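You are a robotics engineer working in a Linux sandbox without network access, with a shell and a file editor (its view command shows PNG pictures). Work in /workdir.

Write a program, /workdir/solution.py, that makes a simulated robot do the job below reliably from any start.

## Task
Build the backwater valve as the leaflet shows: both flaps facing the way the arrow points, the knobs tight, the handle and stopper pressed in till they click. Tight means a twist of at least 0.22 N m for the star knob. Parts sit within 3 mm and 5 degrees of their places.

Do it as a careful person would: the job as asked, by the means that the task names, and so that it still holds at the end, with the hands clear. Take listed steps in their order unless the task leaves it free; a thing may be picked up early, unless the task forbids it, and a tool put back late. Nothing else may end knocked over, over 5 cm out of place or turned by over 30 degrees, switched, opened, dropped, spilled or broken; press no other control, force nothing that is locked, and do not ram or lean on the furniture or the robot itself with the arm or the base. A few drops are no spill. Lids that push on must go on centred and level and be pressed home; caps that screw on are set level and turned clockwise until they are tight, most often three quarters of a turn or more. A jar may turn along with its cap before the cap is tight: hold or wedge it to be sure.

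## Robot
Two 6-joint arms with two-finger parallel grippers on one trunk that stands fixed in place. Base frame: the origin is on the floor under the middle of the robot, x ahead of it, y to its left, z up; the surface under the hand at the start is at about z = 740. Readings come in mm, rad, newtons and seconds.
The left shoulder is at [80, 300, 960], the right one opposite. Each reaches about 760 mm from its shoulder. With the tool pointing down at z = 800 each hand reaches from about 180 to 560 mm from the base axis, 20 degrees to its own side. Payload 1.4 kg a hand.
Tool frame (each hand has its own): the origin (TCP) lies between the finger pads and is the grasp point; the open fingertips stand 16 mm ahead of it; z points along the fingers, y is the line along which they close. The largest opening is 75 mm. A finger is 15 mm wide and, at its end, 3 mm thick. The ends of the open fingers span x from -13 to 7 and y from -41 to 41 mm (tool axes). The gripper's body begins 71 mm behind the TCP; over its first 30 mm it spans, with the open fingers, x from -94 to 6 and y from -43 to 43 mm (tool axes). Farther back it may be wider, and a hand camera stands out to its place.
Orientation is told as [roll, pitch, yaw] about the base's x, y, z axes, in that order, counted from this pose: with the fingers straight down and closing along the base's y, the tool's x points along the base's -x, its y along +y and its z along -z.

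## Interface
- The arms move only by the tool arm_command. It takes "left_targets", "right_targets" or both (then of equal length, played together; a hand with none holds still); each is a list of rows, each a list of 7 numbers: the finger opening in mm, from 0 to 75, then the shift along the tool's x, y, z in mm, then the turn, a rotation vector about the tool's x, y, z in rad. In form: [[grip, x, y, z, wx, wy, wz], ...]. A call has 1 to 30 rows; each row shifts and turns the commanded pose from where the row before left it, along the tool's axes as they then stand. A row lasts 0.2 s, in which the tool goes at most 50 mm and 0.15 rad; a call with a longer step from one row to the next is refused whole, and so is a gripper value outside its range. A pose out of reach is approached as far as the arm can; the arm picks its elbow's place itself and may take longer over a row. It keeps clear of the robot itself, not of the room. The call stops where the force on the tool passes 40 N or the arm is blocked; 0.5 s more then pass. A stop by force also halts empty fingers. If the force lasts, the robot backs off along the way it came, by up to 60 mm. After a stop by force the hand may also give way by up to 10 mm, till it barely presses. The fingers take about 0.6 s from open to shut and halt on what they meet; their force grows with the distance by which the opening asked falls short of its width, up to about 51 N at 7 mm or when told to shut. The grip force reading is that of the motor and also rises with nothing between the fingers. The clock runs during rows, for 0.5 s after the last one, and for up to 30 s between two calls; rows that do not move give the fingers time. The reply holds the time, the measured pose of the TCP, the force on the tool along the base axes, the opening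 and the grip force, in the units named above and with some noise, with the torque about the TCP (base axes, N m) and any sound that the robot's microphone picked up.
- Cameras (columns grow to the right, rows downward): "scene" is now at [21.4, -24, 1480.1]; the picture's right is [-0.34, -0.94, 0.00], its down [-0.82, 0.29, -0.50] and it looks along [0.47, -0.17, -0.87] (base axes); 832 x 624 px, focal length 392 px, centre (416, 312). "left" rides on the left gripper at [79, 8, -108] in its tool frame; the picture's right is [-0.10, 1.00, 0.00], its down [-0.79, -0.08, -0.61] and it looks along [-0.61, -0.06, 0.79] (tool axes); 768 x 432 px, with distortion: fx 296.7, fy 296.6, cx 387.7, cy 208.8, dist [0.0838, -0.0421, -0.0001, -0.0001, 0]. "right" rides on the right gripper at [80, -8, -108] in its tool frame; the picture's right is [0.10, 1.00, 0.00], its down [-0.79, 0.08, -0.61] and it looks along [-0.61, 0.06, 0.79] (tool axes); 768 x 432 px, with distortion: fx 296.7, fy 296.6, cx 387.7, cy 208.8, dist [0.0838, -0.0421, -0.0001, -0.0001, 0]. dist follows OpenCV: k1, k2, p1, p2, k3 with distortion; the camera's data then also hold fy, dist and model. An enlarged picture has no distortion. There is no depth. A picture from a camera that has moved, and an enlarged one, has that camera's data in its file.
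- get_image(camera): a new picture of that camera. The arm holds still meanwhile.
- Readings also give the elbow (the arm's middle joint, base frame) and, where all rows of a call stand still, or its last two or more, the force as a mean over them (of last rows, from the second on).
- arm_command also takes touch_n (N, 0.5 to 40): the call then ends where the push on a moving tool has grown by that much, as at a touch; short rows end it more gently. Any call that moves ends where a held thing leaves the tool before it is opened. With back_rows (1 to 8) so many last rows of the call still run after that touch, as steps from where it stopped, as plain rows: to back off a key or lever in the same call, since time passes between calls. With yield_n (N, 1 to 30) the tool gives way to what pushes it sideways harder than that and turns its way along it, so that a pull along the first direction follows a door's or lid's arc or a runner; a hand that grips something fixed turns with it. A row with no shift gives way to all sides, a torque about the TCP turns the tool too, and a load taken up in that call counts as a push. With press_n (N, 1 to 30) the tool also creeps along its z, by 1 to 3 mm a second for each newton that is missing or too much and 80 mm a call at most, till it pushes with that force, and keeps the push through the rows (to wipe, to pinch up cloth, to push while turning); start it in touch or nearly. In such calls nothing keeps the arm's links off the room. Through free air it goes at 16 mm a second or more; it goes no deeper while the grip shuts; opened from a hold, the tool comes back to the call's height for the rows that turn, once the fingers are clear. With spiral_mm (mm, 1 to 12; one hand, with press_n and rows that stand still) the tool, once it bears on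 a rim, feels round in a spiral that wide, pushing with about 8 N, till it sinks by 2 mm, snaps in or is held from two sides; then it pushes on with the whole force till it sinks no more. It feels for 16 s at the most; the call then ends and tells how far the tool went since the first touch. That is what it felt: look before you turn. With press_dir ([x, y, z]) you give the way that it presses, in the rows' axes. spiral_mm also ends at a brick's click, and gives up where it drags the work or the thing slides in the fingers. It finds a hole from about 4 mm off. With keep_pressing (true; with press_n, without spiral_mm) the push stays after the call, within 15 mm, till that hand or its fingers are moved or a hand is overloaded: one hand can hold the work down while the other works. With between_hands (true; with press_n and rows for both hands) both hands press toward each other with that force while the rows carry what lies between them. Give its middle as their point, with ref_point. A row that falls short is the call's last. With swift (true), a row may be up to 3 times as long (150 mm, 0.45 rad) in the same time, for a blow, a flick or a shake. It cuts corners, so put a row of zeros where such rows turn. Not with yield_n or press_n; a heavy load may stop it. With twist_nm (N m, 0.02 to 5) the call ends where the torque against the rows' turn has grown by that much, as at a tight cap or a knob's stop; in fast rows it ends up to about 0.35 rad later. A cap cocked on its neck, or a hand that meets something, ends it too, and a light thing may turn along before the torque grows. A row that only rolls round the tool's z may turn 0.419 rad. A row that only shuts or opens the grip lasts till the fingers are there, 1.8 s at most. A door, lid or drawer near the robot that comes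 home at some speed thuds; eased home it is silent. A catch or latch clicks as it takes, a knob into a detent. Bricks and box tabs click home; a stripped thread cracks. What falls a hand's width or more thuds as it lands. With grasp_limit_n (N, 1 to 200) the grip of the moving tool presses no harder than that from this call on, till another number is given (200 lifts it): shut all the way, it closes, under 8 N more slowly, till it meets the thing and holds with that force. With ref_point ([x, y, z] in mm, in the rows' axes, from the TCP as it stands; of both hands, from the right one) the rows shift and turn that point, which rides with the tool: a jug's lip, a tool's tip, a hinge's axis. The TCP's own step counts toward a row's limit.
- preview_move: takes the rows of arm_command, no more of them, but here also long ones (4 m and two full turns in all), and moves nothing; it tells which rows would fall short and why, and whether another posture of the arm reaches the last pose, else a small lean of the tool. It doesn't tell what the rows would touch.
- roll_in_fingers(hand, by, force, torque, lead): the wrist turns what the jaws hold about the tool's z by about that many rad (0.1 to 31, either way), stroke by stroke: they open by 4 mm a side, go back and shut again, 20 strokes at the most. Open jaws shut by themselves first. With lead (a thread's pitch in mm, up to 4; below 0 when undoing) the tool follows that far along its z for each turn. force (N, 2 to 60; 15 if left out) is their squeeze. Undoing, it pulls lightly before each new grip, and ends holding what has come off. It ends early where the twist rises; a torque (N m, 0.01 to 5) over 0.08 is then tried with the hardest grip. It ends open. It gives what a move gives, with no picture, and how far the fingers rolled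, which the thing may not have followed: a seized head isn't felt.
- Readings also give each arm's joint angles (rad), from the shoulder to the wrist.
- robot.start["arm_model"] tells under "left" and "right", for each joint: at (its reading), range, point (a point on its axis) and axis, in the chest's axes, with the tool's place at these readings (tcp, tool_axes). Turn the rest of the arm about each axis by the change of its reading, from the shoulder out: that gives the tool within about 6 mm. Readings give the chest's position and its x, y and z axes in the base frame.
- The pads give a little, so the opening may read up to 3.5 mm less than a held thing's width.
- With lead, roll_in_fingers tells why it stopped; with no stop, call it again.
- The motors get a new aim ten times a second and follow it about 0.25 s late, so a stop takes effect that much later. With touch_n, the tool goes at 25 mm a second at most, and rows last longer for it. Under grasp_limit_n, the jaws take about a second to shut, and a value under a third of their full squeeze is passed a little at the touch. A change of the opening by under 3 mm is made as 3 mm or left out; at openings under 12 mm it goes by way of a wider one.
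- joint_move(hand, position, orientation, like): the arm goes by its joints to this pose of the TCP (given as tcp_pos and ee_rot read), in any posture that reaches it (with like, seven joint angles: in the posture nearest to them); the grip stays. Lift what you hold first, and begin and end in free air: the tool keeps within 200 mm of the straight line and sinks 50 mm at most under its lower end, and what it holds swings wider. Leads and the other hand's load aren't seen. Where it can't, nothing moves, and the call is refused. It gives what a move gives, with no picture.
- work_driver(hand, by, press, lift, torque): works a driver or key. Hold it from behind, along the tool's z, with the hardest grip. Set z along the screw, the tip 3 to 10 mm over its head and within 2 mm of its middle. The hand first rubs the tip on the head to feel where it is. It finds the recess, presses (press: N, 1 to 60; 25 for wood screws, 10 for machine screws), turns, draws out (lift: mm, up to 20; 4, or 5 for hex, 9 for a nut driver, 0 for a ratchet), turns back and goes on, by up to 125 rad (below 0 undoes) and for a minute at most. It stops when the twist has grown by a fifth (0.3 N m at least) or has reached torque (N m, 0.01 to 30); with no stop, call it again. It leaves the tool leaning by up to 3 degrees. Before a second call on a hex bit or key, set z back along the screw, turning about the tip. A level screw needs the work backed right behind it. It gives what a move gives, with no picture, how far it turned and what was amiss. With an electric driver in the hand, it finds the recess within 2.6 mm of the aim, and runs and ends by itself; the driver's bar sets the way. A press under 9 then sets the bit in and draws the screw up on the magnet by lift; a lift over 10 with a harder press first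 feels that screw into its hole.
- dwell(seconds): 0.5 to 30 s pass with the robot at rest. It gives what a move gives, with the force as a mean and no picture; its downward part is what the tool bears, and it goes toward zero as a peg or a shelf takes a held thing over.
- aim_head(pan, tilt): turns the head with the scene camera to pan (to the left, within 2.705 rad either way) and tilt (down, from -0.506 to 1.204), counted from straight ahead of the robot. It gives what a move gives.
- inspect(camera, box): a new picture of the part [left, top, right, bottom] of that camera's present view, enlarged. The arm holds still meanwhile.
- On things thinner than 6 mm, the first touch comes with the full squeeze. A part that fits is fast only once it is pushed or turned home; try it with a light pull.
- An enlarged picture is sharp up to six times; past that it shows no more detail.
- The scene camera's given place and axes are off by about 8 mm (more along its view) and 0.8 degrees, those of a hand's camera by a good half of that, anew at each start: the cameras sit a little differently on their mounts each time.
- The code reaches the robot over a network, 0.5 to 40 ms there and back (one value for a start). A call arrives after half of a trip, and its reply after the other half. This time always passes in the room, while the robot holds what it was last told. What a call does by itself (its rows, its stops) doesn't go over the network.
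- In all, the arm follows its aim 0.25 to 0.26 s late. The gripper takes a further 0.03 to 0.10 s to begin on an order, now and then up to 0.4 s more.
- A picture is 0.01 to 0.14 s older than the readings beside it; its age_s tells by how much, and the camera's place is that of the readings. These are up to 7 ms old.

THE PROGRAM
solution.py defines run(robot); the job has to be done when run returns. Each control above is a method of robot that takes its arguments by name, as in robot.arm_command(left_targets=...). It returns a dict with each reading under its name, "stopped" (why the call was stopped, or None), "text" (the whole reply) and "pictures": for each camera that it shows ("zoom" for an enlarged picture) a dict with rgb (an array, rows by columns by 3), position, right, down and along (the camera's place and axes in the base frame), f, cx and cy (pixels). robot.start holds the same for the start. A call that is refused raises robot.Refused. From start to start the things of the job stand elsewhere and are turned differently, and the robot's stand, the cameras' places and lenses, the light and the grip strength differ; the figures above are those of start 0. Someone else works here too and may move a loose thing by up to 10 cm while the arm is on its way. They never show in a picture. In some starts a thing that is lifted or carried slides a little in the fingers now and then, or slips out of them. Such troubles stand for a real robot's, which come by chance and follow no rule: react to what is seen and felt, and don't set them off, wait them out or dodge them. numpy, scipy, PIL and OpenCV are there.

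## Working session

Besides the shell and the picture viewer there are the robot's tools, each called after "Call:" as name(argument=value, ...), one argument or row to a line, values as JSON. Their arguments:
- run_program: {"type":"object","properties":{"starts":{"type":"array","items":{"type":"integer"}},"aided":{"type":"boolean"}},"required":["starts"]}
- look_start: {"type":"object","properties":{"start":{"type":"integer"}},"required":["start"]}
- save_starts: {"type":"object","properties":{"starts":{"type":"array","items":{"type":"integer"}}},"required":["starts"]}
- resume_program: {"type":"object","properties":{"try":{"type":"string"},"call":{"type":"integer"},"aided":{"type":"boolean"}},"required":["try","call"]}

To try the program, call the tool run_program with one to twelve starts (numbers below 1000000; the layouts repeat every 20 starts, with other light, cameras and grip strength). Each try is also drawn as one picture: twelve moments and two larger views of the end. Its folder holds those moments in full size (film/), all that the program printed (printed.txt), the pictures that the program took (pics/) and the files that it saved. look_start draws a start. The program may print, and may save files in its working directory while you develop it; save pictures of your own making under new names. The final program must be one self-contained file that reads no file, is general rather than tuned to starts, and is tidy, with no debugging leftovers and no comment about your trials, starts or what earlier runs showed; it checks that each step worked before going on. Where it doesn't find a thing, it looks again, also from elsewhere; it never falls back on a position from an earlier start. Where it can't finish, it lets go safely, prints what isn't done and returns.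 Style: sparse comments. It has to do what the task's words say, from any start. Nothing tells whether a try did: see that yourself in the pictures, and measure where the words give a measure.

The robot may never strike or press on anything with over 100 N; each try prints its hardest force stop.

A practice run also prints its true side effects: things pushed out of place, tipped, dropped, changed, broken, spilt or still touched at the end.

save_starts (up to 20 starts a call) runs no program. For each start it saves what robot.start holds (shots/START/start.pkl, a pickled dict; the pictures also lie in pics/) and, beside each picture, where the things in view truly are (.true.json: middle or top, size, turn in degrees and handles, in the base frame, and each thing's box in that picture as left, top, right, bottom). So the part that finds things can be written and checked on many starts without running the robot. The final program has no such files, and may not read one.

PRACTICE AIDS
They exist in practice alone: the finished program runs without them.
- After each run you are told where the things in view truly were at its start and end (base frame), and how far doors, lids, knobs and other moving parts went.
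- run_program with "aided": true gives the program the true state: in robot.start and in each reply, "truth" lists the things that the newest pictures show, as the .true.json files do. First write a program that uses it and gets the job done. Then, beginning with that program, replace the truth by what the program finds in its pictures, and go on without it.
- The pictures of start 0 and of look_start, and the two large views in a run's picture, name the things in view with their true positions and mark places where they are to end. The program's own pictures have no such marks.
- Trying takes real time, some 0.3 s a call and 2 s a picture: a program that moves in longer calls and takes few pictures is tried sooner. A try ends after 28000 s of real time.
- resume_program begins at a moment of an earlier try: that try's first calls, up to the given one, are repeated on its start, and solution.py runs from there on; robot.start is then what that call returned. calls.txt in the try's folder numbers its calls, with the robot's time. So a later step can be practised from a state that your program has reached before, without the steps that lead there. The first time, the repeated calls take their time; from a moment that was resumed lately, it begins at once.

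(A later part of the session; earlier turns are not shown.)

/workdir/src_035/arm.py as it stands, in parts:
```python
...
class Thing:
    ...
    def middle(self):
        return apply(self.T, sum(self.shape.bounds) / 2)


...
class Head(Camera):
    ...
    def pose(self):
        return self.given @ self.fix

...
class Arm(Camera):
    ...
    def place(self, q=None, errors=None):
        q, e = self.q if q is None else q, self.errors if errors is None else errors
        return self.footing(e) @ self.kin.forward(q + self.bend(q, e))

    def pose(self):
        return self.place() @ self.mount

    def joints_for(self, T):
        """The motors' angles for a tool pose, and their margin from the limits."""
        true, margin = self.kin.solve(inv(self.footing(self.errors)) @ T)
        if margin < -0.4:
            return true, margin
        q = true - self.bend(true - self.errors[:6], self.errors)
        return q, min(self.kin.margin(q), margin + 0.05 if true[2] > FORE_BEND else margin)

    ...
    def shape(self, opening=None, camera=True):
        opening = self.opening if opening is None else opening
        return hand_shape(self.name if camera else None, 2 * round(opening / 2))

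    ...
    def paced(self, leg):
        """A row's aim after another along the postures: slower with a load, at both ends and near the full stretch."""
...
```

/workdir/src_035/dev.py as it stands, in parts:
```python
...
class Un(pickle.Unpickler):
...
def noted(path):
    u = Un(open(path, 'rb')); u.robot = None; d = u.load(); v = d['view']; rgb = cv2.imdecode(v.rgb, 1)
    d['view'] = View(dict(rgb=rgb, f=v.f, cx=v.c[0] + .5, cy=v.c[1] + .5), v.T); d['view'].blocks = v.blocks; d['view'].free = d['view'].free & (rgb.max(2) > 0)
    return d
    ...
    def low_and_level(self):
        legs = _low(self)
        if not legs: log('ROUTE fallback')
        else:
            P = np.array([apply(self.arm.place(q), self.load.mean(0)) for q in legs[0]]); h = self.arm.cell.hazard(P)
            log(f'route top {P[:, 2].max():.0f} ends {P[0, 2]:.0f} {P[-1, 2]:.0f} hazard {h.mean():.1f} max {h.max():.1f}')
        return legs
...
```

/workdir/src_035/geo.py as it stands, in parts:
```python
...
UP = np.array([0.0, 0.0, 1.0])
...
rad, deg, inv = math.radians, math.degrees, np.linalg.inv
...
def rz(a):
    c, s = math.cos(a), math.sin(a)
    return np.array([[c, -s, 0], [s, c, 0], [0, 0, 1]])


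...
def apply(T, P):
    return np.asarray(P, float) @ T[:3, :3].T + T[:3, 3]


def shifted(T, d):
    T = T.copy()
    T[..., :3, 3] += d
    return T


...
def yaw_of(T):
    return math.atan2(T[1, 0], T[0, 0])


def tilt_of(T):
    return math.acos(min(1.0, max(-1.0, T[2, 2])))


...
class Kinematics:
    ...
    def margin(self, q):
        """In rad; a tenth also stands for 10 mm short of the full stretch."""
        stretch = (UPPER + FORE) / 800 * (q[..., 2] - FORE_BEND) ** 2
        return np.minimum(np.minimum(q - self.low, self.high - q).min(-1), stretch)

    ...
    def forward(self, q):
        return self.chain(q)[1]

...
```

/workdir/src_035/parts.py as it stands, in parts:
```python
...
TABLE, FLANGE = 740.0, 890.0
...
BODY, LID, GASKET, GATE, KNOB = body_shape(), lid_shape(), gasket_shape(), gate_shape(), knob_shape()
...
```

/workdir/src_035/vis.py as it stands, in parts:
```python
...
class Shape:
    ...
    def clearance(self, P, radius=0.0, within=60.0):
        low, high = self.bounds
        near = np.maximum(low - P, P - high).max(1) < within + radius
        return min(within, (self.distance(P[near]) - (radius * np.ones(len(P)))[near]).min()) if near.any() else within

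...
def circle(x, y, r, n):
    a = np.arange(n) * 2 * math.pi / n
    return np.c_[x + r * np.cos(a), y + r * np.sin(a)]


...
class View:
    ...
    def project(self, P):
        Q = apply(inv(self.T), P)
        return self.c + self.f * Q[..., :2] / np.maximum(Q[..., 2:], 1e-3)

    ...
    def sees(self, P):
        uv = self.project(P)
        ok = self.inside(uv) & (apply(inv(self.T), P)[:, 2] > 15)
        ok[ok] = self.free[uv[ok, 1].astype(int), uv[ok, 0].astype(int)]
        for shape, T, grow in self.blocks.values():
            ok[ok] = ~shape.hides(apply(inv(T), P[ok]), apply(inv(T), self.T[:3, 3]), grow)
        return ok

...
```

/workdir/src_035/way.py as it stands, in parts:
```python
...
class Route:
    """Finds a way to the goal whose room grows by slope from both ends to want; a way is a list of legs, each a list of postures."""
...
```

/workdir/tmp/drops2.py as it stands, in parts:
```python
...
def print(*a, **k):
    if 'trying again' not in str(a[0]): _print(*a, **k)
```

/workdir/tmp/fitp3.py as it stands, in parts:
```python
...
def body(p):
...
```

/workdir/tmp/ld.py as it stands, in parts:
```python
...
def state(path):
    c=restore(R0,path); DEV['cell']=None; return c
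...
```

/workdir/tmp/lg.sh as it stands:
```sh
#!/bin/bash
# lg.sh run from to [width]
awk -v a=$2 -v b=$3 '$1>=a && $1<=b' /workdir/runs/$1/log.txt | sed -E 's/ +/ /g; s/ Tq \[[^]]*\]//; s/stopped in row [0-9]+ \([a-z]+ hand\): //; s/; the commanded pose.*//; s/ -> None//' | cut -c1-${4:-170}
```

```bash
cd /workdir; tmp/lg.sh 036_start84 266 307 210 | grep -v "~ review\|clear_off\|^.* search\|scan\|review \." | head -90
```

```text
 266 538s `locate -> lid 
 266 538s put lid ((0 (<-0.0,0.0,42.0 y0 t0> <-0.0,0.0,25.0 y0 t0> <-0.0,0.0,3.0 y0 t0>))) [..] 4
 266 538s PLAN lid 4.0 cpu 0.3: (take left w14([-3,-11,18] 52)) (lay <320.4,-72.0,-150.3 y53 t0>) (take left w14([-3,-2,15] 8)) put <-0.0,0.0,3.0 y0 t0>
 266 538s take lid left w14([-3,-11,18] 52)
 266 538s grab lid left w14([-3,-11,18] 52)
 267 541s L fingers 34 | at [-285.6 -83.8 183.5] lag [ 1. -0.6 0.3] open 33.2 F [-0. 0. 0.] 
 269 549s L travel <339.3,-25.3,-69.2 y-96 t127> | at [339.1 -23. -67.2] lag [1.4 1.9 1.9] open 33.2 F [ 4. -2. -1.] 
 270 549s ~ spot LID sup 0.69 n 303 moved [ 4.7 -5.9 5. -0.2 -0.1 0.7]
 270 549s spot left lid (8 8 2.50 0.01 0.01 0.10) -> <347.0,0.4,-145.0 y174 t0> 
 271 552s L glide <348.6,-10.9,-95.6 y-95 t128> 60 touch_n=14 | at [349.6 -8.9 -90.3] lag [2.1 0.8 5.7] open 33.2 F [-4. 3. -0.] 
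 273 554s L settle <348.6,-10.9,-95.6 y-95 t128> 1.20 -> 0.87 | at [349.1 -10.9 -94.3] lag [ 0.2 -0.2 0.7] open 33.2 F [-4. 1. 1.] 
 274 554s ~ spot LID sup 0.68 n 311 moved [ 5.9 -2. -1.5 0.1 0.1 0.4]
 274 554s spot left lid (8 8 2.50 0.01 0.01 0.10) -> <352.6,3.1,-146.4 y175 t0> 
 274 554s `grab -> False 
 274 554s PLAN lid 7.4 cpu 0.4: (take left w23([58,0,15] 30)) (lay <306.4,-26.1,-150.3 y-119 t0>) (take left w14([-3,11,18] 52)) put <-0.0,0.0,3.0 y0 t0>
 274 554s take lid left w23([58,0,15] 30)
 274 554s grab lid left w23([58,0,15] 30)
 275 555s L fingers 37.00 | at [347.1 -10.8 -97.1] lag [-1.1 1.3 -2.3] open 37.1 F [ 3. -2. -0.] 
 276 560s L travel <277.3,-6.0,-61.1 y-140 t150> | at [278.3 -6.7 -61.5] lag [ 0.3 -1.2 -0.4] open 37.1 F [ 2. -1. -1.] 
 277 560s ~ spot LID sup 0.72 n 719 moved [-8.3 7.4 -0.1 -0.2 -0.2 -1. ]
 277 560s spot left lid (8 8 2.50 0.01 0.01 0.10) -> <341.6,2.3,-146.5 y174 t1> 
 278 562s L glide <273.2,0.1,-95.3 y-141 t150> 60 touch_n=14 | at [274.7 1.1 -93.7] lag [ 1.7 -0.4 1.6] open 37.1 F [0. 0. 1.] 
 280 564s L settle <273.2,0.1,-95.3 y-141 t150> 1.20 -> 1.04 | at [272.6 0.5 -95.9] lag [-0.1 0.4 -0.3] open 37.1 F [ 2. -1. -1.] 
 281 564s ~ spot LID sup 0.76 n 657 moved [-1. 0.3 -0.1 -0. 0.2 0. ]
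 281 564s spot left lid (8 8 2.50 0.01 0.01 0.10) -> <340.7,1.8,-146.5 y174 t0> 
 282 566s L glide <277.4,3.8,-119.4 y-141 t150> 25 touch_n=14 | at [ 278.5 3.9 -116.7] lag [ 0.8 -0.6 2.9] open 37.1 F [-2. 1. -0.] 
 283 567s L settle <277.4,3.8,-119.4 y-141 t150> 1.20 -> 0.80 | at [ 278.1 3.4 -119.3] lag [ 0.1 -0.4 0. ] open 37.1 F [-2. -0. -0.] 
 284 568s L fingers 0 | at [ 277.9 3.7 -119.3] lag [ 0.2 -0.1 0. ] open 23.0 F [ 1. -0. 2.] 
 284 568s clasp left lid w23([58,0,15] 30) | at [ 277.9 3.7 -119.3] lag [ 0.2 -0.1 0. ] open 23.0 F [ 1. -0. 2.] 
 284 568s `grab -> True 
 285 570s L glide <277.9,3.7,-94.3 y-141 t150> 50 | at [ 269.4 -0.8 -103.6] lag [ -8.8 2.7 -10.4] open 23.0 F [ 1. -0. -5.] 
 286 570s L settle <277.9,3.7,-94.3 y-141 t150> 4 tries=2 -> 1.23 | at [276.8 3.8 -93.7] lag [-0.3 0.5 0.2] open 23.0 F [-1. -0. -3.] 
 287 570s ~ regard LID sup 0.76 n 505 moved [ 0.1 0. -0.7 0.2 -0.7 0. ]
 287 570s ~ regard LID sup 0.76 n 505 moved [ 0.1 0. -0.7 0.2 -0.7 0. ]
 287 570s PLAN lid 11.5 cpu 2.0: (lay <308.0,-40.9,-150.3 y-112 t0>) (take left w23([58,0,14] 15)) put <-0.0,0.0,3.0 y0 t0>
 287 570s lay left <308.0,-40.9,-150.3 y-112 t0>
 287 570s route top 792 ends 772 769 hazard 0.9 max 1.1
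 288 581s STOPPED the force on the tool passed its limit at 46 N (the readings are from after the stop)
 288 581s TROUBLE in travel : the left arm was stopped on its way: the force on the tool passed its limit at 46 N (the readings are from after the stop)
 288 581s TROUBLE in lay : the left arm was stopped on its way: the force on the tool passed its limit at 46 N (the readings are from after the stop)
 288 581s TROUBLE in put : the left arm was stopped on its way: the force on the tool passed its limit at 46 N (the readings are from after the stop)
 288 581s recover
 288 581s route top 1044 ends 793 1044 hazard 2.0 max 6.7
 290 591s L travel [-0. -0.3 1.7 1.2 0. 0. ] | at [ -36.2 -141.8 168. ] lag [-12.8 1.8 -14. ] open 23.0 F [-0. -0. -4.] 
 290 591s route top 1044 ends 1031 1044 hazard 5.4 max 6.7
 291 595s L travel [-0. -0.3 1.7 1.2 0. 0. ] | at [ -27.3 -134.8 182.9] lag [-1.5 0.2 0.4] open 23.0 F [-0. 0. -5.] 
 291 595s locate lid <-0.0,0.0,3.0 y0 t0> [1.5 1.5 6. 0.02 0.02 0.01]
 292 595s `locate -> lid 
 292 595s put lid ((0 (<-0.0,0.0,42.0 y0 t0> <-0.0,0.0,25.0 y0 t0> <-0.0,0.0,3.0 y0 t0>))) [..] 4
 292 595s PLAN lid 7.3 cpu 0.4: (lay <328.9,-40.7,-150.3 y-123 t0>) (take left w14([-3,11,18] 52)) put <-0.0,0.0,3.0 y0 t0>
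 292 595s lay left <328.9,-40.7,-150.3 y-123 t0>
 292 595s route top 1045 ends 1045 769 hazard 2.0 max 6.7
 294 607s STOPPED the force on the tool passed its limit at 51 N (the readings are from after the stop)
 294 607s TROUBLE in travel : the left arm was stopped on its way: the force on the tool passed its limit at 51 N (the readings are from after the stop)
 294 607s TROUBLE in lay : the left arm was stopped on its way: the force on the tool passed its limit at 51 N (the readings are from after the stop)
 294 607s TROUBLE in put : the left arm was stopped on its way: the force on the tool passed its limit at 51 N (the readings are from after the stop)
 294 607s recover
 294 607s route top 1044 ends 838 1044 hazard 2.2 max 6.7
 296 618s L travel [-0. -0.3 1.7 1.2 0. 0. ] | at [ -34.1 -129.9 174.6] lag [-2.7 10.4 -8.6] open 23.0 F [-1. 0. -4.] 
 296 618s locate lid <-0.0,0.0,3.0 y0 t0> [1.5 1.5 6. 0.02 0.02 0.01]
 297 618s `locate -> lid 
 297 618s put lid ((0 (<-0.0,0.0,42.0 y0 t0> <-0.0,0.0,25.0 y0 t0> <-0.0,0.0,3.0 y0 t0>))) [..] 4
 297 618s PLAN lid 13.1 cpu 2.2: (lay <-206.7,304.2,-150.3 y-121 t0>) (take left w14([-3,-11,18] 52)) (lay <330.6,-33.2,-150.3 y66 t0>) (take left w36([-64,0,12] 0)) put <-0.0,0.0,3.0 y0 t0>
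 297 618s lay left <-206.7,304.2,-150.3 y-121 t0>
 297 618s route top 1037 ends 1037 769 hazard 3.0 max 6.5
 298 629s STOPPED the force on the tool passed its limit at 54 N (the readings are from after the stop)
 298 629s TROUBLE in travel : the left arm was stopped on its way: the force on the tool passed its limit at 54 N (the readings are from after the stop)
 298 629s TROUBLE in lay : the left arm was stopped on its way: the force on the tool passed its limit at 54 N (the readings are from after the stop)
 298 629s TROUBLE in put : the left arm was stopped on its way: the force on the tool passed its limit at 54 N (the readings are from after the stop)
 298 629s recover
 299 630s L glide <-187.0,10.9,107.3 y-59 t164> 40 | at [-192.6 14.2 105. ] lag [-1.7 6.1 -2.1] open 23.0 F [-0. -0. -3.] 
 299 630s route top 1044 ends 956 1044 hazard 4.9 max 6.7
 300 638s L travel [-0. -0.3 1.7 1.2 0. 0. ] | at [ -28.9 -130.7 181.3] lag [ 0.3 4.4 -1.3] open 23.0 F [ 0. 0. -4.] 
 300 638s locate lid <-0.0,0.0,3.0 y0 t0> [1.5 1.5 6. 0.02 0.02 0.01]
 301 638s `locate -> lid 
 301 638s put lid ((0 (<-0.0,0.0,42.0 y0 t0> <-0.0,0.0,25.0 y0 t0> <-0.0,0.0,3.0 y0 t0>))) [..] 4
 301 638s PLAN lid 11.0 cpu 2.0: (lay <-190.1,293.1,-150.3 y-103 t0>) (take left w23([58,0,17] 45)) put <-0.0,0.0,3.0 y0 t0>
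 301 638s lay left <-190.1,293.1,-150.3 y-103 t0>
 301 638s route top 1042 ends 1042 769 hazard 3.2 max 6.8
 302 648s STOPPED the force on the tool passed its limit at 58 N (the readings are from after the stop)
 302 648s TROUBLE in travel : the left arm was stopped on its way: the force on the tool passed its limit at 58 N (the readings are from after the stop)
 302 648s TROUBLE in lay : the left arm was stopped on its way: the force on the tool passed its limit at 58 N (the readings are from after the stop)
 302 648s TROUBLE in put : the left arm was stopped on its way: the force on the tool passed its limit at 58 N (the readings are from after the stop)
 302 648s recover
 303 649s L glide <-185.1,5.6,109.4 y-61 t162> 40 | at [-191. 7.6 106.2] lag [-2.8 5.4 -3.3] open 23.0 F [-1. -0. -4.] 
 303 649s route top 1044 ends 956 1044 hazard 5.0 max 6.7
 304 657s L travel [-0. -0.3 1.7 1.2 0. 0. ] | at [ -27.3 -130. 180.3] lag [ 1.9 3.4 -2.2] open 23.0 F [ 0. 0. -4.] 
 304 657s locate lid <-0.0,0.0,3.0 y0 t0> [1.5 1.5 6. 0.02 0.02 0.01]
 305 657s `locate -> lid 
 305 657s put lid ((0 (<-0.0,0.0,42.0 y0 t0> <-0.0,0.0,25.0 y0 t0> <-0.0,0.0,3.0 y0 t0>))) [..] 4
```

View /workdir/runs/036_start84/film.png

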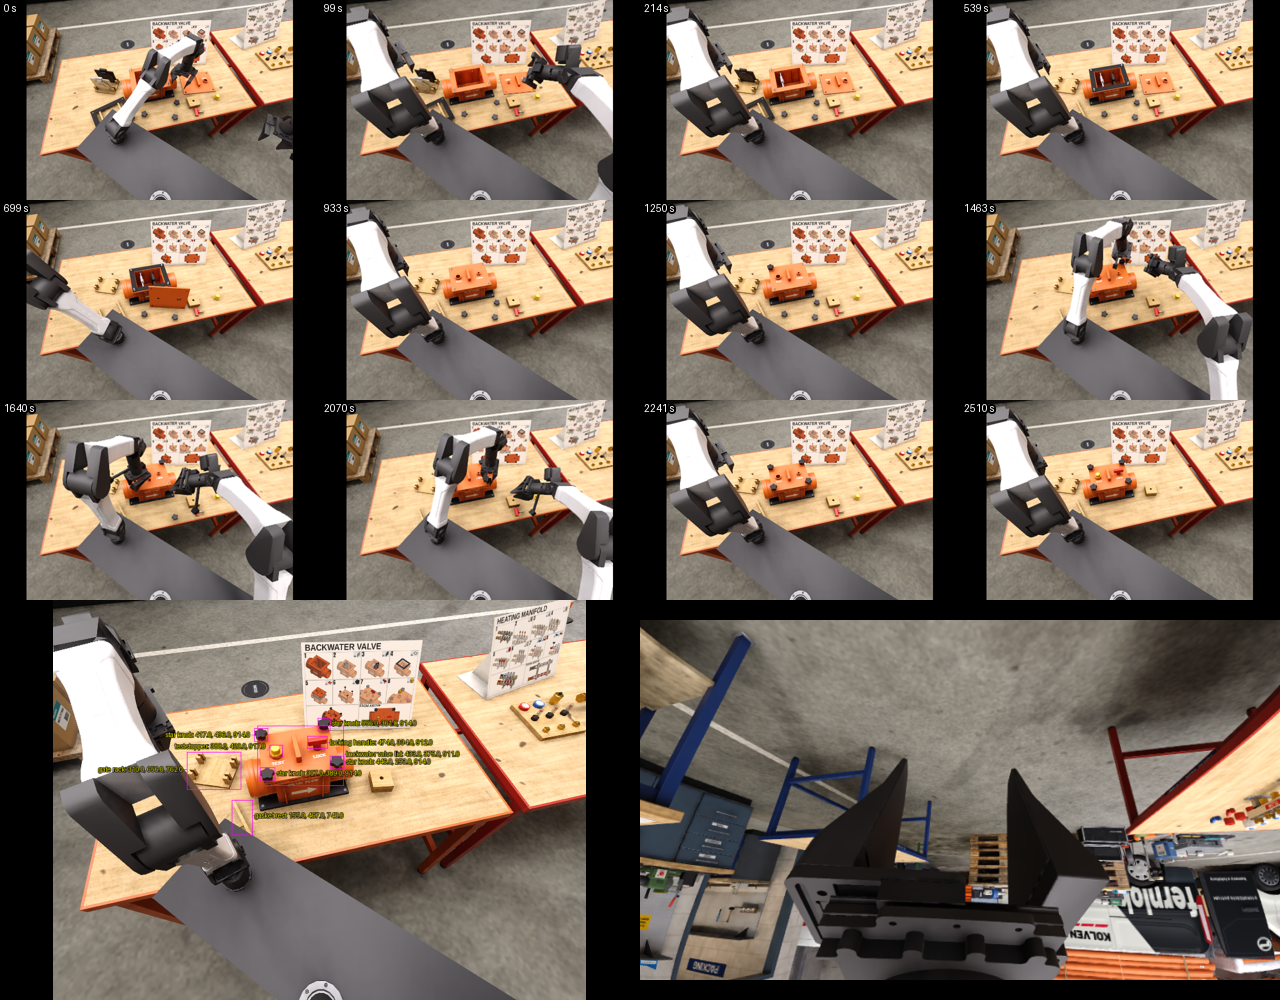

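```bash
cd /workdir; ls runs/036_start84/pics | grep png | awk -F_ '$1>=284 && $1<=312' | tr '\n' ' '; cat mont.py | head -30; ls runs/036_start84 | grep "^o02[89]\|^o030" | tr '\n' ' '
```

```text
284_zoom.png 287_left.png 288_zoom.png 290_left.png 291_zoom.png 296_left.png 297_zoom.png 303_zoom.png 304_scene.png 305_scene.png 309_left.png import sys
from PIL import Image
def mont(out,files,cols=2,scale=1.0):
    ims=[Image.open(f).convert('RGB') for f in files]
    w=max(i.width for i in ims);h=max(i.height for i in ims)
    rows=(len(ims)+cols-1)//cols
    m=Image.new('RGB',(w*cols,h*rows))
    for j,i in enumerate(ims): m.paste(i,((j%cols)*w,(j//cols)*h))
    if scale!=1: m=m.resize((int(m.width*scale),int(m.height*scale)),Image.LANCZOS)
    m.save(out,quality=92)
if __name__=='__main__':
    mont(sys.argv[1],sys.argv[4:],int(sys.argv[2]),float(sys.argv[3]))
o0281_spot_LID.jpg o0287_regard_LID.jpg o0292_review_HANDLE.jpg o0292_review_KNOB.jpg o0292_review_LEAFLET.jpg o0292_review_STOPPER.jpg o0297_review_HANDLE.jpg o0297_review_KNOB.jpg o0297_review_LEAFLET.jpg o0297_review_STOPPER.jpg o0301_review_HANDLE.jpg o0301_review_KNOB.jpg o0301_review_LEAFLET.jpg o0301_review_STOPPER.jpg o0305_review_HANDLE.jpg o0305_review_KNOB.jpg o0305_review_LEAFLET.jpg o0305_review_STOPPER.jpg o0309_examine_LID.jpg 
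```

```bash
cd /workdir; R=runs/036_start84; python3 mont.py tmp/m.jpg 2 0.75 $R/o0287_regard_LID.jpg $R/o0292_review_KNOB.jpg $R/o0301_review_KNOB.jpg $R/o0305_review_KNOB.jpg
```

```text
(no output)
```

View /workdir/tmp/m.jpg

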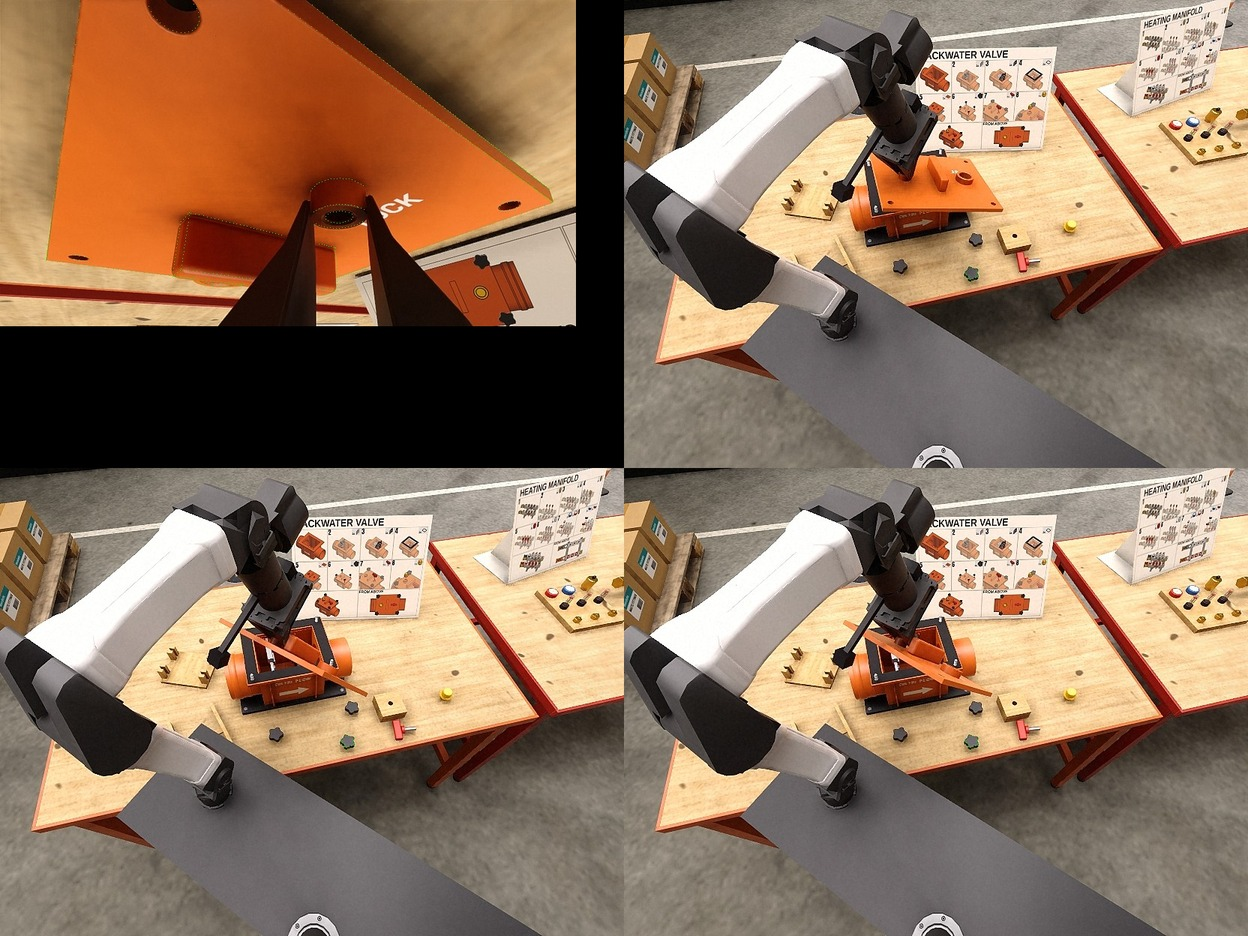

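```bash
cd /workdir; R=runs/036_start84; sed -n 286,292p $R/calls.txt | cut -c1-300; grep -a "thing\|body" $R/log.txt | sed -n 1,16p | sed -E 's/ +/ /g' | cut -c1-120; cat tmp/ld.py; sed -n 120,178p src/dev.py
```

```text
286 570.5 s arm_command
287 570.5 s inspect
288 580.6 s arm_command
289 588.5 s arm_command
290 591.4 s arm_command
291 595.1 s arm_command
292 595.2 s get_image
 6 18s find_body
 8 18s ~ find_body BODY sup 0.92 n 899 moved [ 3.9 2.8 -6.1 0.1 -0.1 -0.1]
 27 47s ~ sight_body BODY sup 0.90 n 497 moved [ 1.4 1.2 9.5 -0.4 -6. -1.2]
 29 53s ~ sight_body BODY sup 0.86 n 259 moved [ -8.8 4.7 -11.7 -1.3 1.5 0.4]
 31 56s ~ sight_body BODY sup 0.88 n 436 moved [ 1.5 0.1 2.9 0.3 -0.7 -0.4]
 33 61s ~ sight_body BODY sup 0.83 n 528 moved [ 0.4 0.5 1. 0.6 -0.4 -0.2]
 35 65s ~ sight_body BODY sup 0.90 n 692 moved [ 1.8 0.9 0.3 -0.1 -0.2 0.1]
 37 71s ~ sight_body BODY sup 0.91 n 387 moved [ 1. 1.6 0.3 0. -0. 0.1]
 39 75s ~ sight_body BODY sup 0.91 n 444 moved [ 0.1 -1.3 0.8 -0.1 -0.3 0.2]
 41 79s ~ sight_body BODY sup 0.88 n 480 moved [ 1.4 -0.2 -1.3 -0.2 -0.1 -0.1]
 45 93s ~ sight_body BODY sup 0.85 n 697 moved [-2.2 5.4 8. 2.9 0. -3.3]
 47 96s ~ sight_body BODY sup 0.85 n 545 moved [ 1.9 -5.9 -4.7 -1.5 -0.1 2.5]
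 49 99s ~ sight_body BODY sup 0.87 n 549 moved [-1.2 3.4 4.3 0.9 0.8 -1.4]
 51 102s ~ sight_body BODY sup 0.85 n 589 moved [ 0.2 -0.5 -3.4 -0.3 -0.2 0.8]
 53 105s ~ sight_body BODY sup 0.87 n 521 moved [-3.5 0.9 -0.2 -0.1 0.2 0.6]
 55 108s ~ sight_body BODY sup 0.85 n 502 moved [-1.8 0.9 -0.3 0.1 0. 0.1]
import os,sys;os.environ['MODS']='geo vis parts hand way arm sur plan act job'
exec(open('/workdir/dv.py').read());exec(open('/workdir/src/dev.py').read())
DEV['file']=open('/dev/null','w')
class R0: start=None; Refused=Exception
def state(path):
    c=restore(R0,path); DEV['cell']=None; return c
note=lambda *a,**k:None
    """Truth against the believed middle, corrected by the survey's offset (aided runs only)."""
    key = {'steel gate': 'steel flap', 'black gate': 'black flap', 'lid': 'valve lid', 'gasket': 'lid gasket', 'stopper': 'stopper', 'handle': 'handle'}.get(thing.name, 'star knob')
    ts = [t for t in DEV['truth'] if key in t['name']]
    if not ts: return ''
    t = min(ts, key=lambda t: math.dist(t['centre'], thing.middle()))
    return f"true {t['centre']} y{t['yaw']} t{t.get('tilt')}"
traced(globals().get('Job'), 'gauge', lambda c, r, arm, lead, w: f"{brief(arm.held.T)} lead {apply(local(arm.held.T), lead).round(1).tolist()} {true_at(c, arm.held)}")
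traced(globals().get('Job'), 'clasp', lambda c, r, arm, *a: status(arm), True)
if 'Job' in globals():
    _solve = Planner.solve
    def solve(self, **kw):
        t = time.process_time()
        try: plan = _solve(self, **kw)
        except Trouble:
            log('NO PLAN', self.thing.name, brief(self.thing.T), 'pick', np.isfinite(self.rest[0]).sum(), 'put', np.isfinite(self.put.min(0)).sum()); raise
        log(f'PLAN {self.thing.name} {self.total:.1f} cpu {time.process_time() - t:.1f}:', ' '.join(brief(s) if s[0] != 'put' else 'put ' + brief(s[1][2 % len(s[1])]) for s in plan)); return plan
    Planner.solve = solve
    _persist = Job.persist
    def persist(self, step, *a, **kw):
        if a: log('=== STEP', a[0])
        r = _persist(self, step, *a, **kw)
        if a:
            self.done.append(a[0]); checkpoint(a[0] + ' done'); self.done.pop()
        return r
    Job.persist = persist
    _low = Route.low_and_level
    def low_and_level(self):
        legs = _low(self)
        if not legs: log('ROUTE fallback')
        else:
            P = np.array([apply(self.arm.place(q), self.load.mean(0)) for q in legs[0]]); h = self.arm.cell.hazard(P)
            log(f'route top {P[:, 2].max():.0f} ends {P[0, 2]:.0f} {P[-1, 2]:.0f} hazard {h.mean():.1f} max {h.max():.1f}')
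        return legs
    Route.low_and_level = low_and_level
    _send = Arm.send
    def send(self, aims, **kw):
        r = _send(self, aims, **kw)
        if 'twist_nm' in kw or sys._getframe(1).f_code.co_name in ('press', 'work_in', 'drag'): log('send', {k: v for k, v in kw.items() if k != 'press_dir'}, status(self))
        return r
    Arm.send = send
    _run = run
    def run(robot):
        try: _run(robot)
        except Exception: log(traceback.format_exc()); print(traceback.format_exc()[-600:]); checkpoint('crash')
        print('calls', DEV['calls'], 'pics', DEV['pics'], 'real', round(time.time() - DEV['t0']), 'rss', resource.getrusage(resource.RUSAGE_SELF).ru_maxrss // 1024)
    def resume(robot, path, skip=()):
        global Job
        job = restore(robot, path); [setattr(t, 'missed', []) for t in job.things.values()]; [setattr(a, 'askew', False) for a in job.arms]; job.done += list(skip)
        try:
            for name, step, *arguments in job.steps():
                if name not in job.done:
                    job.before = job.head.look(); job.persist(step, name, *arguments); job.done.append(name)
            print('built')
        except Trouble as why: print('Stopped', why); job.give_up()
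        except Exception: log(traceback.format_exc()); print(traceback.format_exc()[-600:]); checkpoint('crash')
def pack(view):
    v = copy.copy(view); v.tone = v.free = None; v.maps = {}; v.rgb = cv2.imencode('.png', view.rgb)[1]; return v
def unpack(v):
    rgb = cv2.imdecode(v.rgb, 1); w = View(dict(rgb=rgb, f=v.f, cx=v.c[0] + .5, cy=v.c[1] + .5), v.T); w.blocks = v.blocks; w.free = w.free & (rgb.max(2) > 0); return w
```

```bash
cd /workdir; ls runs/036_start84/state*; cat > tmp/q1.py <<'EOF'
exec(open('/workdir/tmp/ld.py').read())
c=state('runs/036_start84/state_264.pkl'); a=c.arms[0]; lid=c.things['lid']
d=noted('runs/036_start84/n0287_regard_LID.pkl'); lid.T=d['fit'].T
tool=d['view'].T@inv(a.mount)
a.q=a.joints_for(tool)[0]; a.read=a.kin.forward(a.q); a.opening=23
a.held=lid; a.grasp=inv(a.place())@lid.T
print('q',a.q, 'margin',a.kin.margin(a.q))
P=c.body.T@pose((308,-40.9,-150.3),rz(rad(-112)))
goal,m=a.joints_for(shifted(P,25*UP)@inv(a.grasp)); print(goal,m)
for t in c.things.values(): print(t.name, apply(inv(c.body.T),t.middle()).round())
for rep in range(2):
    leg=Route(a,goal,25/3,0.05).low_and_level()[0]
    for q in leg[::3]:
        T=a.place(q)@a.grasp; W=apply(T,LID.cloud); Tl=inv(c.body.T)@T
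        rs=sorted((round(t.shape.clearance(apply(inv(t.T),W))),t.name) for t in c.things.values() if t is not lid)[:2]
        print(q.round(2),Tl[:3,3].round(),round(deg(yaw_of(Tl))),round(deg(tilt_of(Tl))),'low',round(W[:,2].min()-TABLE),rs)
    print(len(a.paced(np.array(leg))))
EOF
python3 tmp/q1.py
```

```text
runs/036_start84/state_1074.pkl
runs/036_start84/state_110.pkl
runs/036_start84/state_1182.pkl
runs/036_start84/state_1233.pkl
runs/036_start84/state_227.pkl
runs/036_start84/state_264.pkl
runs/036_start84/state_423.pkl
runs/036_start84/state_589.pkl
runs/036_start84/state_64.pkl
runs/036_start84/state_752.pkl
runs/036_start84/state_910.pkl
q [-0.22  0.99  1.13  0.41 -0.05 -0.08] margin 0.505360315326726
[-0.47  1.3   0.49  1.3  -0.5  -1.66] 0.039191989083772534
body [ -0.   0. -66.]
leaflet [291. 313. -17.]
lid [ 340.    2. -104.]
knob 1 [ -54.  192. -137.]
knob 2 [ 148. -136. -138.]
knob 3 [ -69. -168. -137.]
handle [ 268. -227. -138.]
stopper [ 422. -152. -135.]
block [-238. -103. -133.]
rack [-284.  113. -128.]
rest [-260. -130. -142.]
knob 4 [ 108. -231. -137.]
steel gate [-43.   0. -67.]
black gate [ 27.   1. -67.]
gasket [-1.  0.  1.]
[-0.22  0.99  1.13  0.41 -0.05 -0.08] [ 340.    2. -122.] 174 0 low 28 [(35, 'stopper'), (53, 'body')]
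[-0.24  0.99  1.04  0.54 -0.12 -0.2 ] [ 339.    3. -109.] -180 2 low 38 [(51, 'stopper'), (60, 'black gate')]
[-0.28  1.03  0.96  0.64 -0.21 -0.37] [ 341.   -1. -108.] -171 3 low 35 [(51, 'body'), (59, 'stopper')]
[-0.32  1.04  0.91  0.71 -0.26 -0.53] [ 347.  -12. -105.] -164 3 low 38 [(49, 'body'), (52, 'stopper')]
[-0.36  1.06  0.87  0.78 -0.29 -0.72] [ 352.  -29. -103.] -156 4 low 37 [(38, 'stopper'), (48, 'body')]
[-0.4   1.08  0.81  0.89 -0.32 -0.93] [ 351.  -44. -105.] -147 6 low 32 [(32, 'stopper'), (42, 'body')]
[-0.43  1.12  0.73  1.01 -0.37 -1.15] [ 343.  -52. -106.] -137 6 low 29 [(30, 'stopper'), (34, 'body')]
[-0.45  1.16  0.66  1.11 -0.41 -1.32] [ 335.  -53. -105.] -129 5 low 33 [(31, 'body'), (33, 'stopper')]
[-0.46  1.19  0.6   1.18 -0.43 -1.43] [ 330.  -51. -103.] -123 4 low 37 [(35, 'stopper'), (41, 'knob 2')]
[-0.46  1.22  0.56  1.22 -0.45 -1.51] [ 326.  -48. -106.] -119 3 low 36 [(35, 'stopper'), (36, 'knob 2')]
[-0.47  1.26  0.52  1.26 -0.48 -1.6 ] [ 317.  -44. -116.] -115 2 low 30 [(28, 'knob 2'), (36, 'body')]
[-0.47  1.3   0.49  1.3  -0.5  -1.66] [ 308.  -41. -125.] -112 0 low 25 [(22, 'knob 2'), (32, 'body')]
29
[-0.22  0.99  1.13  0.41 -0.05 -0.08] [ 340.    2. -122.] 174 0 low 28 [(35, 'stopper'), (53, 'body')]
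[-0.25  0.99  1.04  0.53 -0.11 -0.21] [ 346.   -3. -106.] 180 1 low 41 [(46, 'stopper'), (60, 'black gate')]
[-0.29  1.02  0.96  0.61 -0.18 -0.37] [ 352.   -9. -106.] -173 2 low 39 [(47, 'stopper'), (60, 'black gate')]
[-0.31  1.04  0.92  0.67 -0.23 -0.48] [ 354.  -14. -106.] -167 2 low 38 [(47, 'stopper'), (59, 'body')]
[-0.33  1.06  0.89  0.72 -0.28 -0.6 ] [ 354.  -17. -105.] -161 3 low 38 [(48, 'stopper'), (53, 'body')]
[-0.36  1.08  0.84  0.79 -0.33 -0.76] [ 353.  -20. -104.] -154 2 low 40 [(47, 'body'), (47, 'stopper')]
[-0.39  1.1   0.78  0.88 -0.39 -0.94] [ 351.  -25. -102.] -145 2 low 43 [(42, 'body'), (42, 'stopper')]
[-0.43  1.13  0.72  0.97 -0.43 -1.1 ] [ 348.  -34. -101.] -138 1 low 45 [(37, 'stopper'), (38, 'body')]
[-0.45  1.16  0.67  1.05 -0.45 -1.23] [ 342.  -42. -104.] -133 1 low 43 [(34, 'body'), (34, 'stopper')]
[-0.46  1.2   0.62  1.14 -0.47 -1.36] [ 333.  -46. -111.] -127 2 low 35 [(30, 'body'), (33, 'stopper')]
[-0.47  1.25  0.54  1.23 -0.49 -1.53] [ 319.  -44. -119.] -119 1 low 28 [(33, 'body'), (33, 'knob 2')]
[-0.47  1.3   0.49  1.3  -0.5  -1.66] [ 308.  -41. -125.] -112 0 low 25 [(22, 'knob 2'), (32, 'body')]
29
```

```bash
cd /workdir; grep -a "BLOCK\|thing block" runs/036_start84/log.txt | awk '$1<=310' | sed -E 's/ +/ /g' | cut -c1-150; echo; for f in runs/03[2-6]*/log.txt; do echo $f $(grep -a "thing block" $f | head -1 | sed -E 's/ +/ /g' | cut -d' ' -f6-14) "|" $(grep -a "way BLOCK" $f | sed -E 's/.*sup ([0-9.]+) n ([0-9]+).*/\1\/\2/' | tr '\n' ' ' | cut -c1-100); done
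```

```text
 20 18s guesses BLOCK . -> (fit0.86/32 fit0.83/73 fit0.83/73 fit0.71/36 fit0.68/33 fit0.67/16 fit0.67/34 fit0.66/32) 
 20 18s confirm block BLOCK scene fit0.86/32
 21 18s ~ way BLOCK sup 0.84 n 201 share [0.33 0.73] <-238.0,-102.7,-150.0 y18 t0>
 64 139s thing block <-238.0,-102.7,-150.0 y18 t0> [189.4 468.9 757. ] yaw -26.6 

runs/032_start45/log.txt <250.4,-154.8,-150.3 y-90 t0> [ 419.6 -293.7 756.7] yaw -179.8 | 0.62/84 0.82/361
runs/032_start48/log.txt <250.5,-154.7,-150.3 y-0 t0> [ 414.3 -287.8 756.7] yaw -90.6 | 0.65/120 0.85/390
runs/032_start51/log.txt <250.4,-154.8,-150.3 y-0 t0> [ 422.6 -241.6 756.7] yaw -90.3 | 0.83/353
runs/032_start53/log.txt <250.2,-154.8,-150.2 y-0 t0> [428.5 166.2 756.8] yaw -44.4 | 0.83/369
runs/032_start56/log.txt <250.4,-154.6,-150.5 y-0 t0> [ 412.2 -235.3 756.5] yaw -89.6 | 0.85/480
runs/032_start57/log.txt <250.4,-154.8,-150.3 y-0 t0> [ 418.9 -289.9 756.7] yaw -89.9 | 0.84/385
runs/033_start5/log.txt |
runs/034_start1/log.txt <250.5,-154.9,-150.3 y-90 t0> [ 417. -342.7 756.7] yaw -179.9 | 0.86/388
runs/034_start12/log.txt <250.6,-154.8,-150.3 y-0 t0> [ 416.7 -342.3 756.7] yaw -90.3 | 0.54/26 0.85/376
runs/034_start15/log.txt <249.8,-155.1,-150.1 y-90 t0> [ 87.9 -500.5 756.9] yaw 134.5 | 0.48/248 0.30/112 0.35/343 0.74/134
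runs/034_start2/log.txt <250.4,-154.8,-150.4 y-90 t0> [ 415.2 -288. 756.6] yaw -179.4 | 0.83/385
runs/034_start4/log.txt <250.4,-154.7,-150.4 y-0 t0> [496.5 98.9 756.6] yaw -44.1 | 0.84/440
runs/034_start9/log.txt <250.6,-154.8,-150.3 y-90 t0> [ 406.2 -342.3 756.7] yaw 179.3 | 0.84/340
runs/035_start61/log.txt <250.6,-154.7,-150.4 y-90 t0> [ 409.5 -353.8 756.6] yaw 179.3 | 0.80/368
runs/035_start68/log.txt <250.4,-154.7,-150.3 y-0 t0> [ 416.3 -294.3 756.7] yaw -90.5 | 0.85/351
runs/035_start69/log.txt <250.5,-154.8,-150.3 y-0 t0> [ 414.7 -343.3 756.7] yaw -90.1 | 0.84/352
runs/035_start78/log.txt <250.5,-154.8,-150.4 y-90 t0> [ 410.8 -345.9 756.6] yaw 179.2 | 0.87/425
runs/035_start79/log.txt <250.4,-154.7,-150.4 y-0 t0> [ 408.7 -236.9 756.6] yaw -89.4 | 0.83/454
runs/036_start60/log.txt <250.9,-154.8,-150.3 y-90 t0> [ 312.5 -591.2 756.7] yaw 179.9 | 0.76/358
runs/036_start62/log.txt <250.4,-154.7,-150.4 y-90 t0> [ 409.3 -284.7 756.6] yaw -179.9 | 0.82/395
runs/036_start63/log.txt <250.5,-154.7,-150.4 y-0 t0> [ 413.6 -236.4 756.6] yaw -90.0 | 0.81/408
runs/036_start73/log.txt <250.3,-154.7,-150.5 y-0 t0> [431.1 153.3 756.5] yaw -45.8 | 0.81/470
runs/036_start75/log.txt <252.0,-154.0,-150.2 y90 t0> [ 91.9 -507.6 756.8] yaw -45.1 | 0.54/233 0.41/167 0.36/162 0.38/236 0.36/236 0.38/116 0.38/202 0.37/236 0.37/236 0.85/351
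runs/036_start84/log.txt <-238.0,-102.7,-150.0 y18 t0> [189.4 468.9 757. ] yaw -26.6 | 0.84/201
```

```bash
cd /workdir; ls runs/036_start84/o002[0-6]* runs/036_start75/o*BLOCK* | tr '\n' ' '; python3 mont.py tmp/m.jpg 2 0.6 runs/036_start84/o0021_way_BLOCK.jpg $(ls runs/036_start73/o*way_BLOCK* | head -1); grep -a "guesses BLOCK" runs/03[2-6]*/log.txt | sed -E 's/ +/ /g; s/runs.//; s/.log.txt//; s/guesses BLOCK//' | cut -c1-120
```

```text
runs/036_start75/o0018_way_BLOCK.jpg runs/036_start75/o0019_way_BLOCK.jpg runs/036_start75/o0020_way_BLOCK.jpg runs/036_start75/o0025_way_BLOCK.jpg runs/036_start75/o0026_way_BLOCK.jpg runs/036_start75/o0027_way_BLOCK.jpg runs/036_start75/o0030_way_BLOCK.jpg runs/036_start75/o0031_way_BLOCK.jpg runs/036_start75/o0032_way_BLOCK.jpg runs/036_start75/o0073_way_BLOCK.jpg runs/036_start84/o0020_way_STOPPER.jpg runs/036_start84/o0021_way_BLOCK.jpg runs/036_start84/o0021_way_GATE.jpg runs/036_start84/o0026_sight_fingers_shape.jpg 032_start45: 20 16s  . -> (fit0.86/13 fit0.75/59 fit0.75/59 fit0.69/19 fit0.63/27 fit0.57/49 fit0.54/52 fit0.53/49) 
032_start48: 20 16s  . -> (fit0.81/17 fit0.80/64 fit0.57/26 fit0.56/42 fit0.53/39 fit0.52/23 fit0.51/26 fit0.50/34) cpu 
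032_start51: 20 17s  . -> (fit0.75/59 fit0.74/59 fit0.69/28 fit0.67/27 fit0.60/32 fit0.55/54 fit0.55/54 fit0.51/38) 
032_start53: 20 17s  . -> (fit0.77/63 fit0.77/63 fit0.49/36 fit0.48/27 fit0.43/37 fit0.40/49 fit0.39/62 fit0.37/34) 
032_start56: 20 17s  . -> (fit0.84/80 fit0.84/80 fit0.84/80 fit0.61/53 fit0.59/22 fit0.59/37 fit0.57/63 fit0.54/79) cpu 
032_start57: 20 16s  . -> (fit0.75/65 fit0.75/65 fit0.60/35 fit0.59/41 fit0.57/35 fit0.56/24 fit0.55/63 fit0.54/41) 
034_start1: 19 16s  . -> (fit0.81/65 fit0.81/65 fit0.74/23 fit0.61/27 fit0.58/67 fit0.58/67 fit0.52/46 fit0.52/64) 
034_start12: 20 16s  . -> (fit0.83/16 fit0.82/63 fit0.82/63 fit0.65/31 fit0.57/42 fit0.57/40 fit0.56/23 fit0.54/36) 
034_start15: 17 16s  . -> (fit0.64/28 fit0.58/41 fit0.56/57 fit0.55/42 fit0.54/48 fit0.52/36 fit0.51/65 fit0.51/47) 
034_start15: 24 36s  . -> (fit0.63/23 fit0.55/42 fit0.55/34 fit0.53/51 fit0.52/54 fit0.51/63 fit0.47/62 fit0.46/48) 
034_start2: 20 16s  . -> (fit0.79/65 fit0.79/65 fit0.61/26 fit0.56/64 fit0.52/58 fit0.51/54 fit0.49/67 fit0.49/26) 
034_start4: 21 17s  . -> (fit0.85/72 fit0.85/72 fit0.59/35 fit0.57/63 fit0.54/40 fit0.53/49 fit0.47/49 fit0.46/49) 
034_start9: 20 16s  . -> (fit0.81/57 fit0.81/57 fit0.80/56 fit0.70/30 fit0.69/27 fit0.61/34 fit0.55/51 fit0.55/57) 
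035_start61: 20 16s  . -> (fit0.80/61 fit0.80/61 fit0.62/27 fit0.61/42 fit0.57/20 fit0.54/22 fit0.52/61 fit0.51/44) 
035_start68: 19 16s  . -> (fit0.80/59 fit0.80/59 fit0.64/27 fit0.60/25 fit0.50/44 fit0.49/60 fit0.46/52 fit0.44/41) 
035_start69: 20 16s  . -> (fit0.79/58 fit0.73/15 fit0.67/29 fit0.60/33 fit0.55/56 fit0.51/25 fit0.50/21 fit0.49/56) 
035_start78: 19 17s  . -> (fit0.87/71 fit0.87/71 fit0.63/26 fit0.63/30 fit0.58/70 fit0.58/67 fit0.57/30 fit0.57/70) cpu 
035_start79: 19 16s  . -> (fit0.77/76 fit0.77/76 fit0.71/18 fit0.68/24 fit0.61/38 fit0.56/45 fit0.55/23 fit0.54/29) 
036_start60: 19 16s  . -> (fit0.73/60 fit0.68/31 fit0.64/23 fit0.55/53 fit0.54/34 fit0.51/73 fit0.49/64 fit0.49/50) 
036_start62: 20 17s  . -> (fit0.77/66 fit0.77/66 fit0.67/32 fit0.64/30 fit0.55/72 fit0.50/43 fit0.49/68 fit0.44/63) 
036_start63: 20 16s  . -> (fit0.76/68 fit0.76/68 fit0.68/30 fit0.61/45 fit0.58/45 fit0.58/43 fit0.55/49 fit0.53/62) cpu 
036_start73: 20 17s  . -> (fit0.78/79 fit0.78/79 fit0.70/12 fit0.61/32 fit0.59/17 fit0.56/42 fit0.53/52 fit0.46/84) 
036_start75: 17 16s  . -> (fit0.61/38 fit0.60/31 fit0.59/39 fit0.58/39 fit0.53/30 fit0.52/63 fit0.51/55 fit0.51/63) 
036_start75: 24 36s  . -> (fit0.58/39 fit0.57/39 fit0.54/34 fit0.48/57 fit0.48/58 fit0.44/46 fit0.42/46 fit0.41/67) 
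036_start75: 29 47s  . -> (fit0.60/33 fit0.58/39 fit0.58/39 fit0.52/55 fit0.49/37 fit0.49/56 fit0.48/46 fit0.42/47) 
036_start75: 72 140s  . -> (fit0.78/107 fit0.78/107 fit0.78/107 fit0.78/107 fit0.49/49 fit0.36/77 fit0.36/79) 
036_start84: 20 18s  . -> (fit0.86/32 fit0.83/73 fit0.83/73 fit0.71/36 fit0.68/33 fit0.67/16 fit0.67/34 fit0.66/32) 
```

View /workdir/tmp/m.jpg

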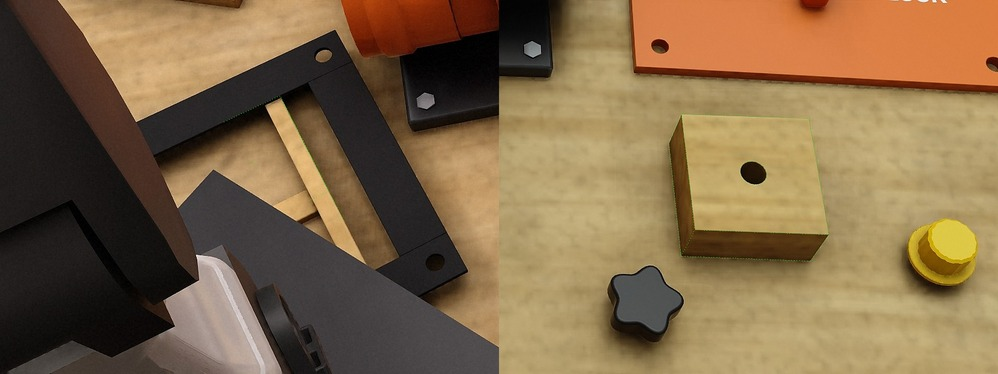

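```bash
cd /workdir; grep -n "def circle" -A4 src/geo.py; grep -n "def sees" -A14 src/vis.py; cat > tmp/q2.py <<'EOF'
exec(open('/workdir/tmp/ld.py').read())
import glob
def br(W,view):
    u,v=view.project(W[view.sees(W)]).astype(int).T
    return (np.median(view.rgb[v,u].max(1)) if len(u) else -1)
for f in sorted(glob.glob('runs/03[2-6]*/n*way_BLOCK.pkl')):
    d=noted(f); v=d['view']; T=d['fit'].T
    h,t=[br(apply(T,np.c_[circle(0,0,r,12),[34]*12]),v) for r in (3,14)]
    print(f[5:-14],round(d['fit'].support,2),h,t,round(h/t,2))
EOF
python3 tmp/q2.py | awk '$2>0.5' | column -c 200
```

```text
218:    def sees(self, P):
219-        uv = self.project(P)
220-        ok = self.inside(uv) & (apply(inv(self.T), P)[:, 2] > 15)
221-        ok[ok] = self.free[uv[ok, 1].astype(int), uv[ok, 0].astype(int)]
222-        for shape, T, grow in self.blocks.values():
223-            ok[ok] = ~shape.hides(apply(inv(T), P[ok]), apply(inv(T), self.T[:3, 3]), grow)
224-        return ok
225-
226-    def edges_of(self, shape, T, spacing=5.0):
227-        P, D = shape.samples(apply(inv(T), self.T[:3, 3]), spacing / self.f)
228-        W = apply(T, P)
229-        ok = self.sees(W)
230-        P, W, D = P[ok], W[ok], D[ok] @ T[:3, :3].T
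231-        uv = self.project(W)
232-        along = self.project(W + 0.1 * D) - uvbash: column: command not found
```

```bash
cd /workdir; python3 tmp/q2.py | awk '$2>0.5' | paste - - 
```

```text
032_start45/n0021 0.62 -1 11.0 -0.09	032_start45/n0022 0.82 45.0 234.5 0.19
032_start48/n0021 0.65 -1 -1 1.0	032_start48/n0022 0.85 30.0 192.0 0.16
032_start51/n0021 0.83 40.0 227.0 0.18	032_start53/n0021 0.83 13.0 134.5 0.1
032_start56/n0021 0.85 31.0 203.5 0.15	032_start57/n0021 0.84 37.5 226.0 0.17
034_start1/n0020 0.86 48.0 244.5 0.2	034_start12/n0021 0.54 -1 -1 1.0
034_start12/n0022 0.85 32.5 197.0 0.16	034_start15/n0025 0.74 29.0 211.0 0.14
034_start2/n0021 0.83 26.5 188.5 0.14	034_start4/n0022 0.84 25.0 191.5 0.13
034_start9/n0021 0.84 36.5 232.0 0.16	035_start61/n0021 0.8 21.5 165.5 0.13
035_start68/n0020 0.85 31.0 204.0 0.15	035_start69/n0021 0.84 29.0 187.0 0.16
035_start78/n0020 0.87 28.5 202.0 0.14	035_start79/n0020 0.83 43.0 239.0 0.18
036_start60/n0020 0.76 30.5 192.5 0.16	036_start62/n0021 0.82 29.0 194.0 0.15
036_start63/n0021 0.81 37.0 192.5 0.19	036_start73/n0021 0.81 32.5 190.0 0.17
036_start75/n0018 0.54 -1 -1 1.0	036_start75/n0073 0.85 27.5 210.0 0.13
036_start84/n0021 0.84 -1 174.0 -0.01	
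```

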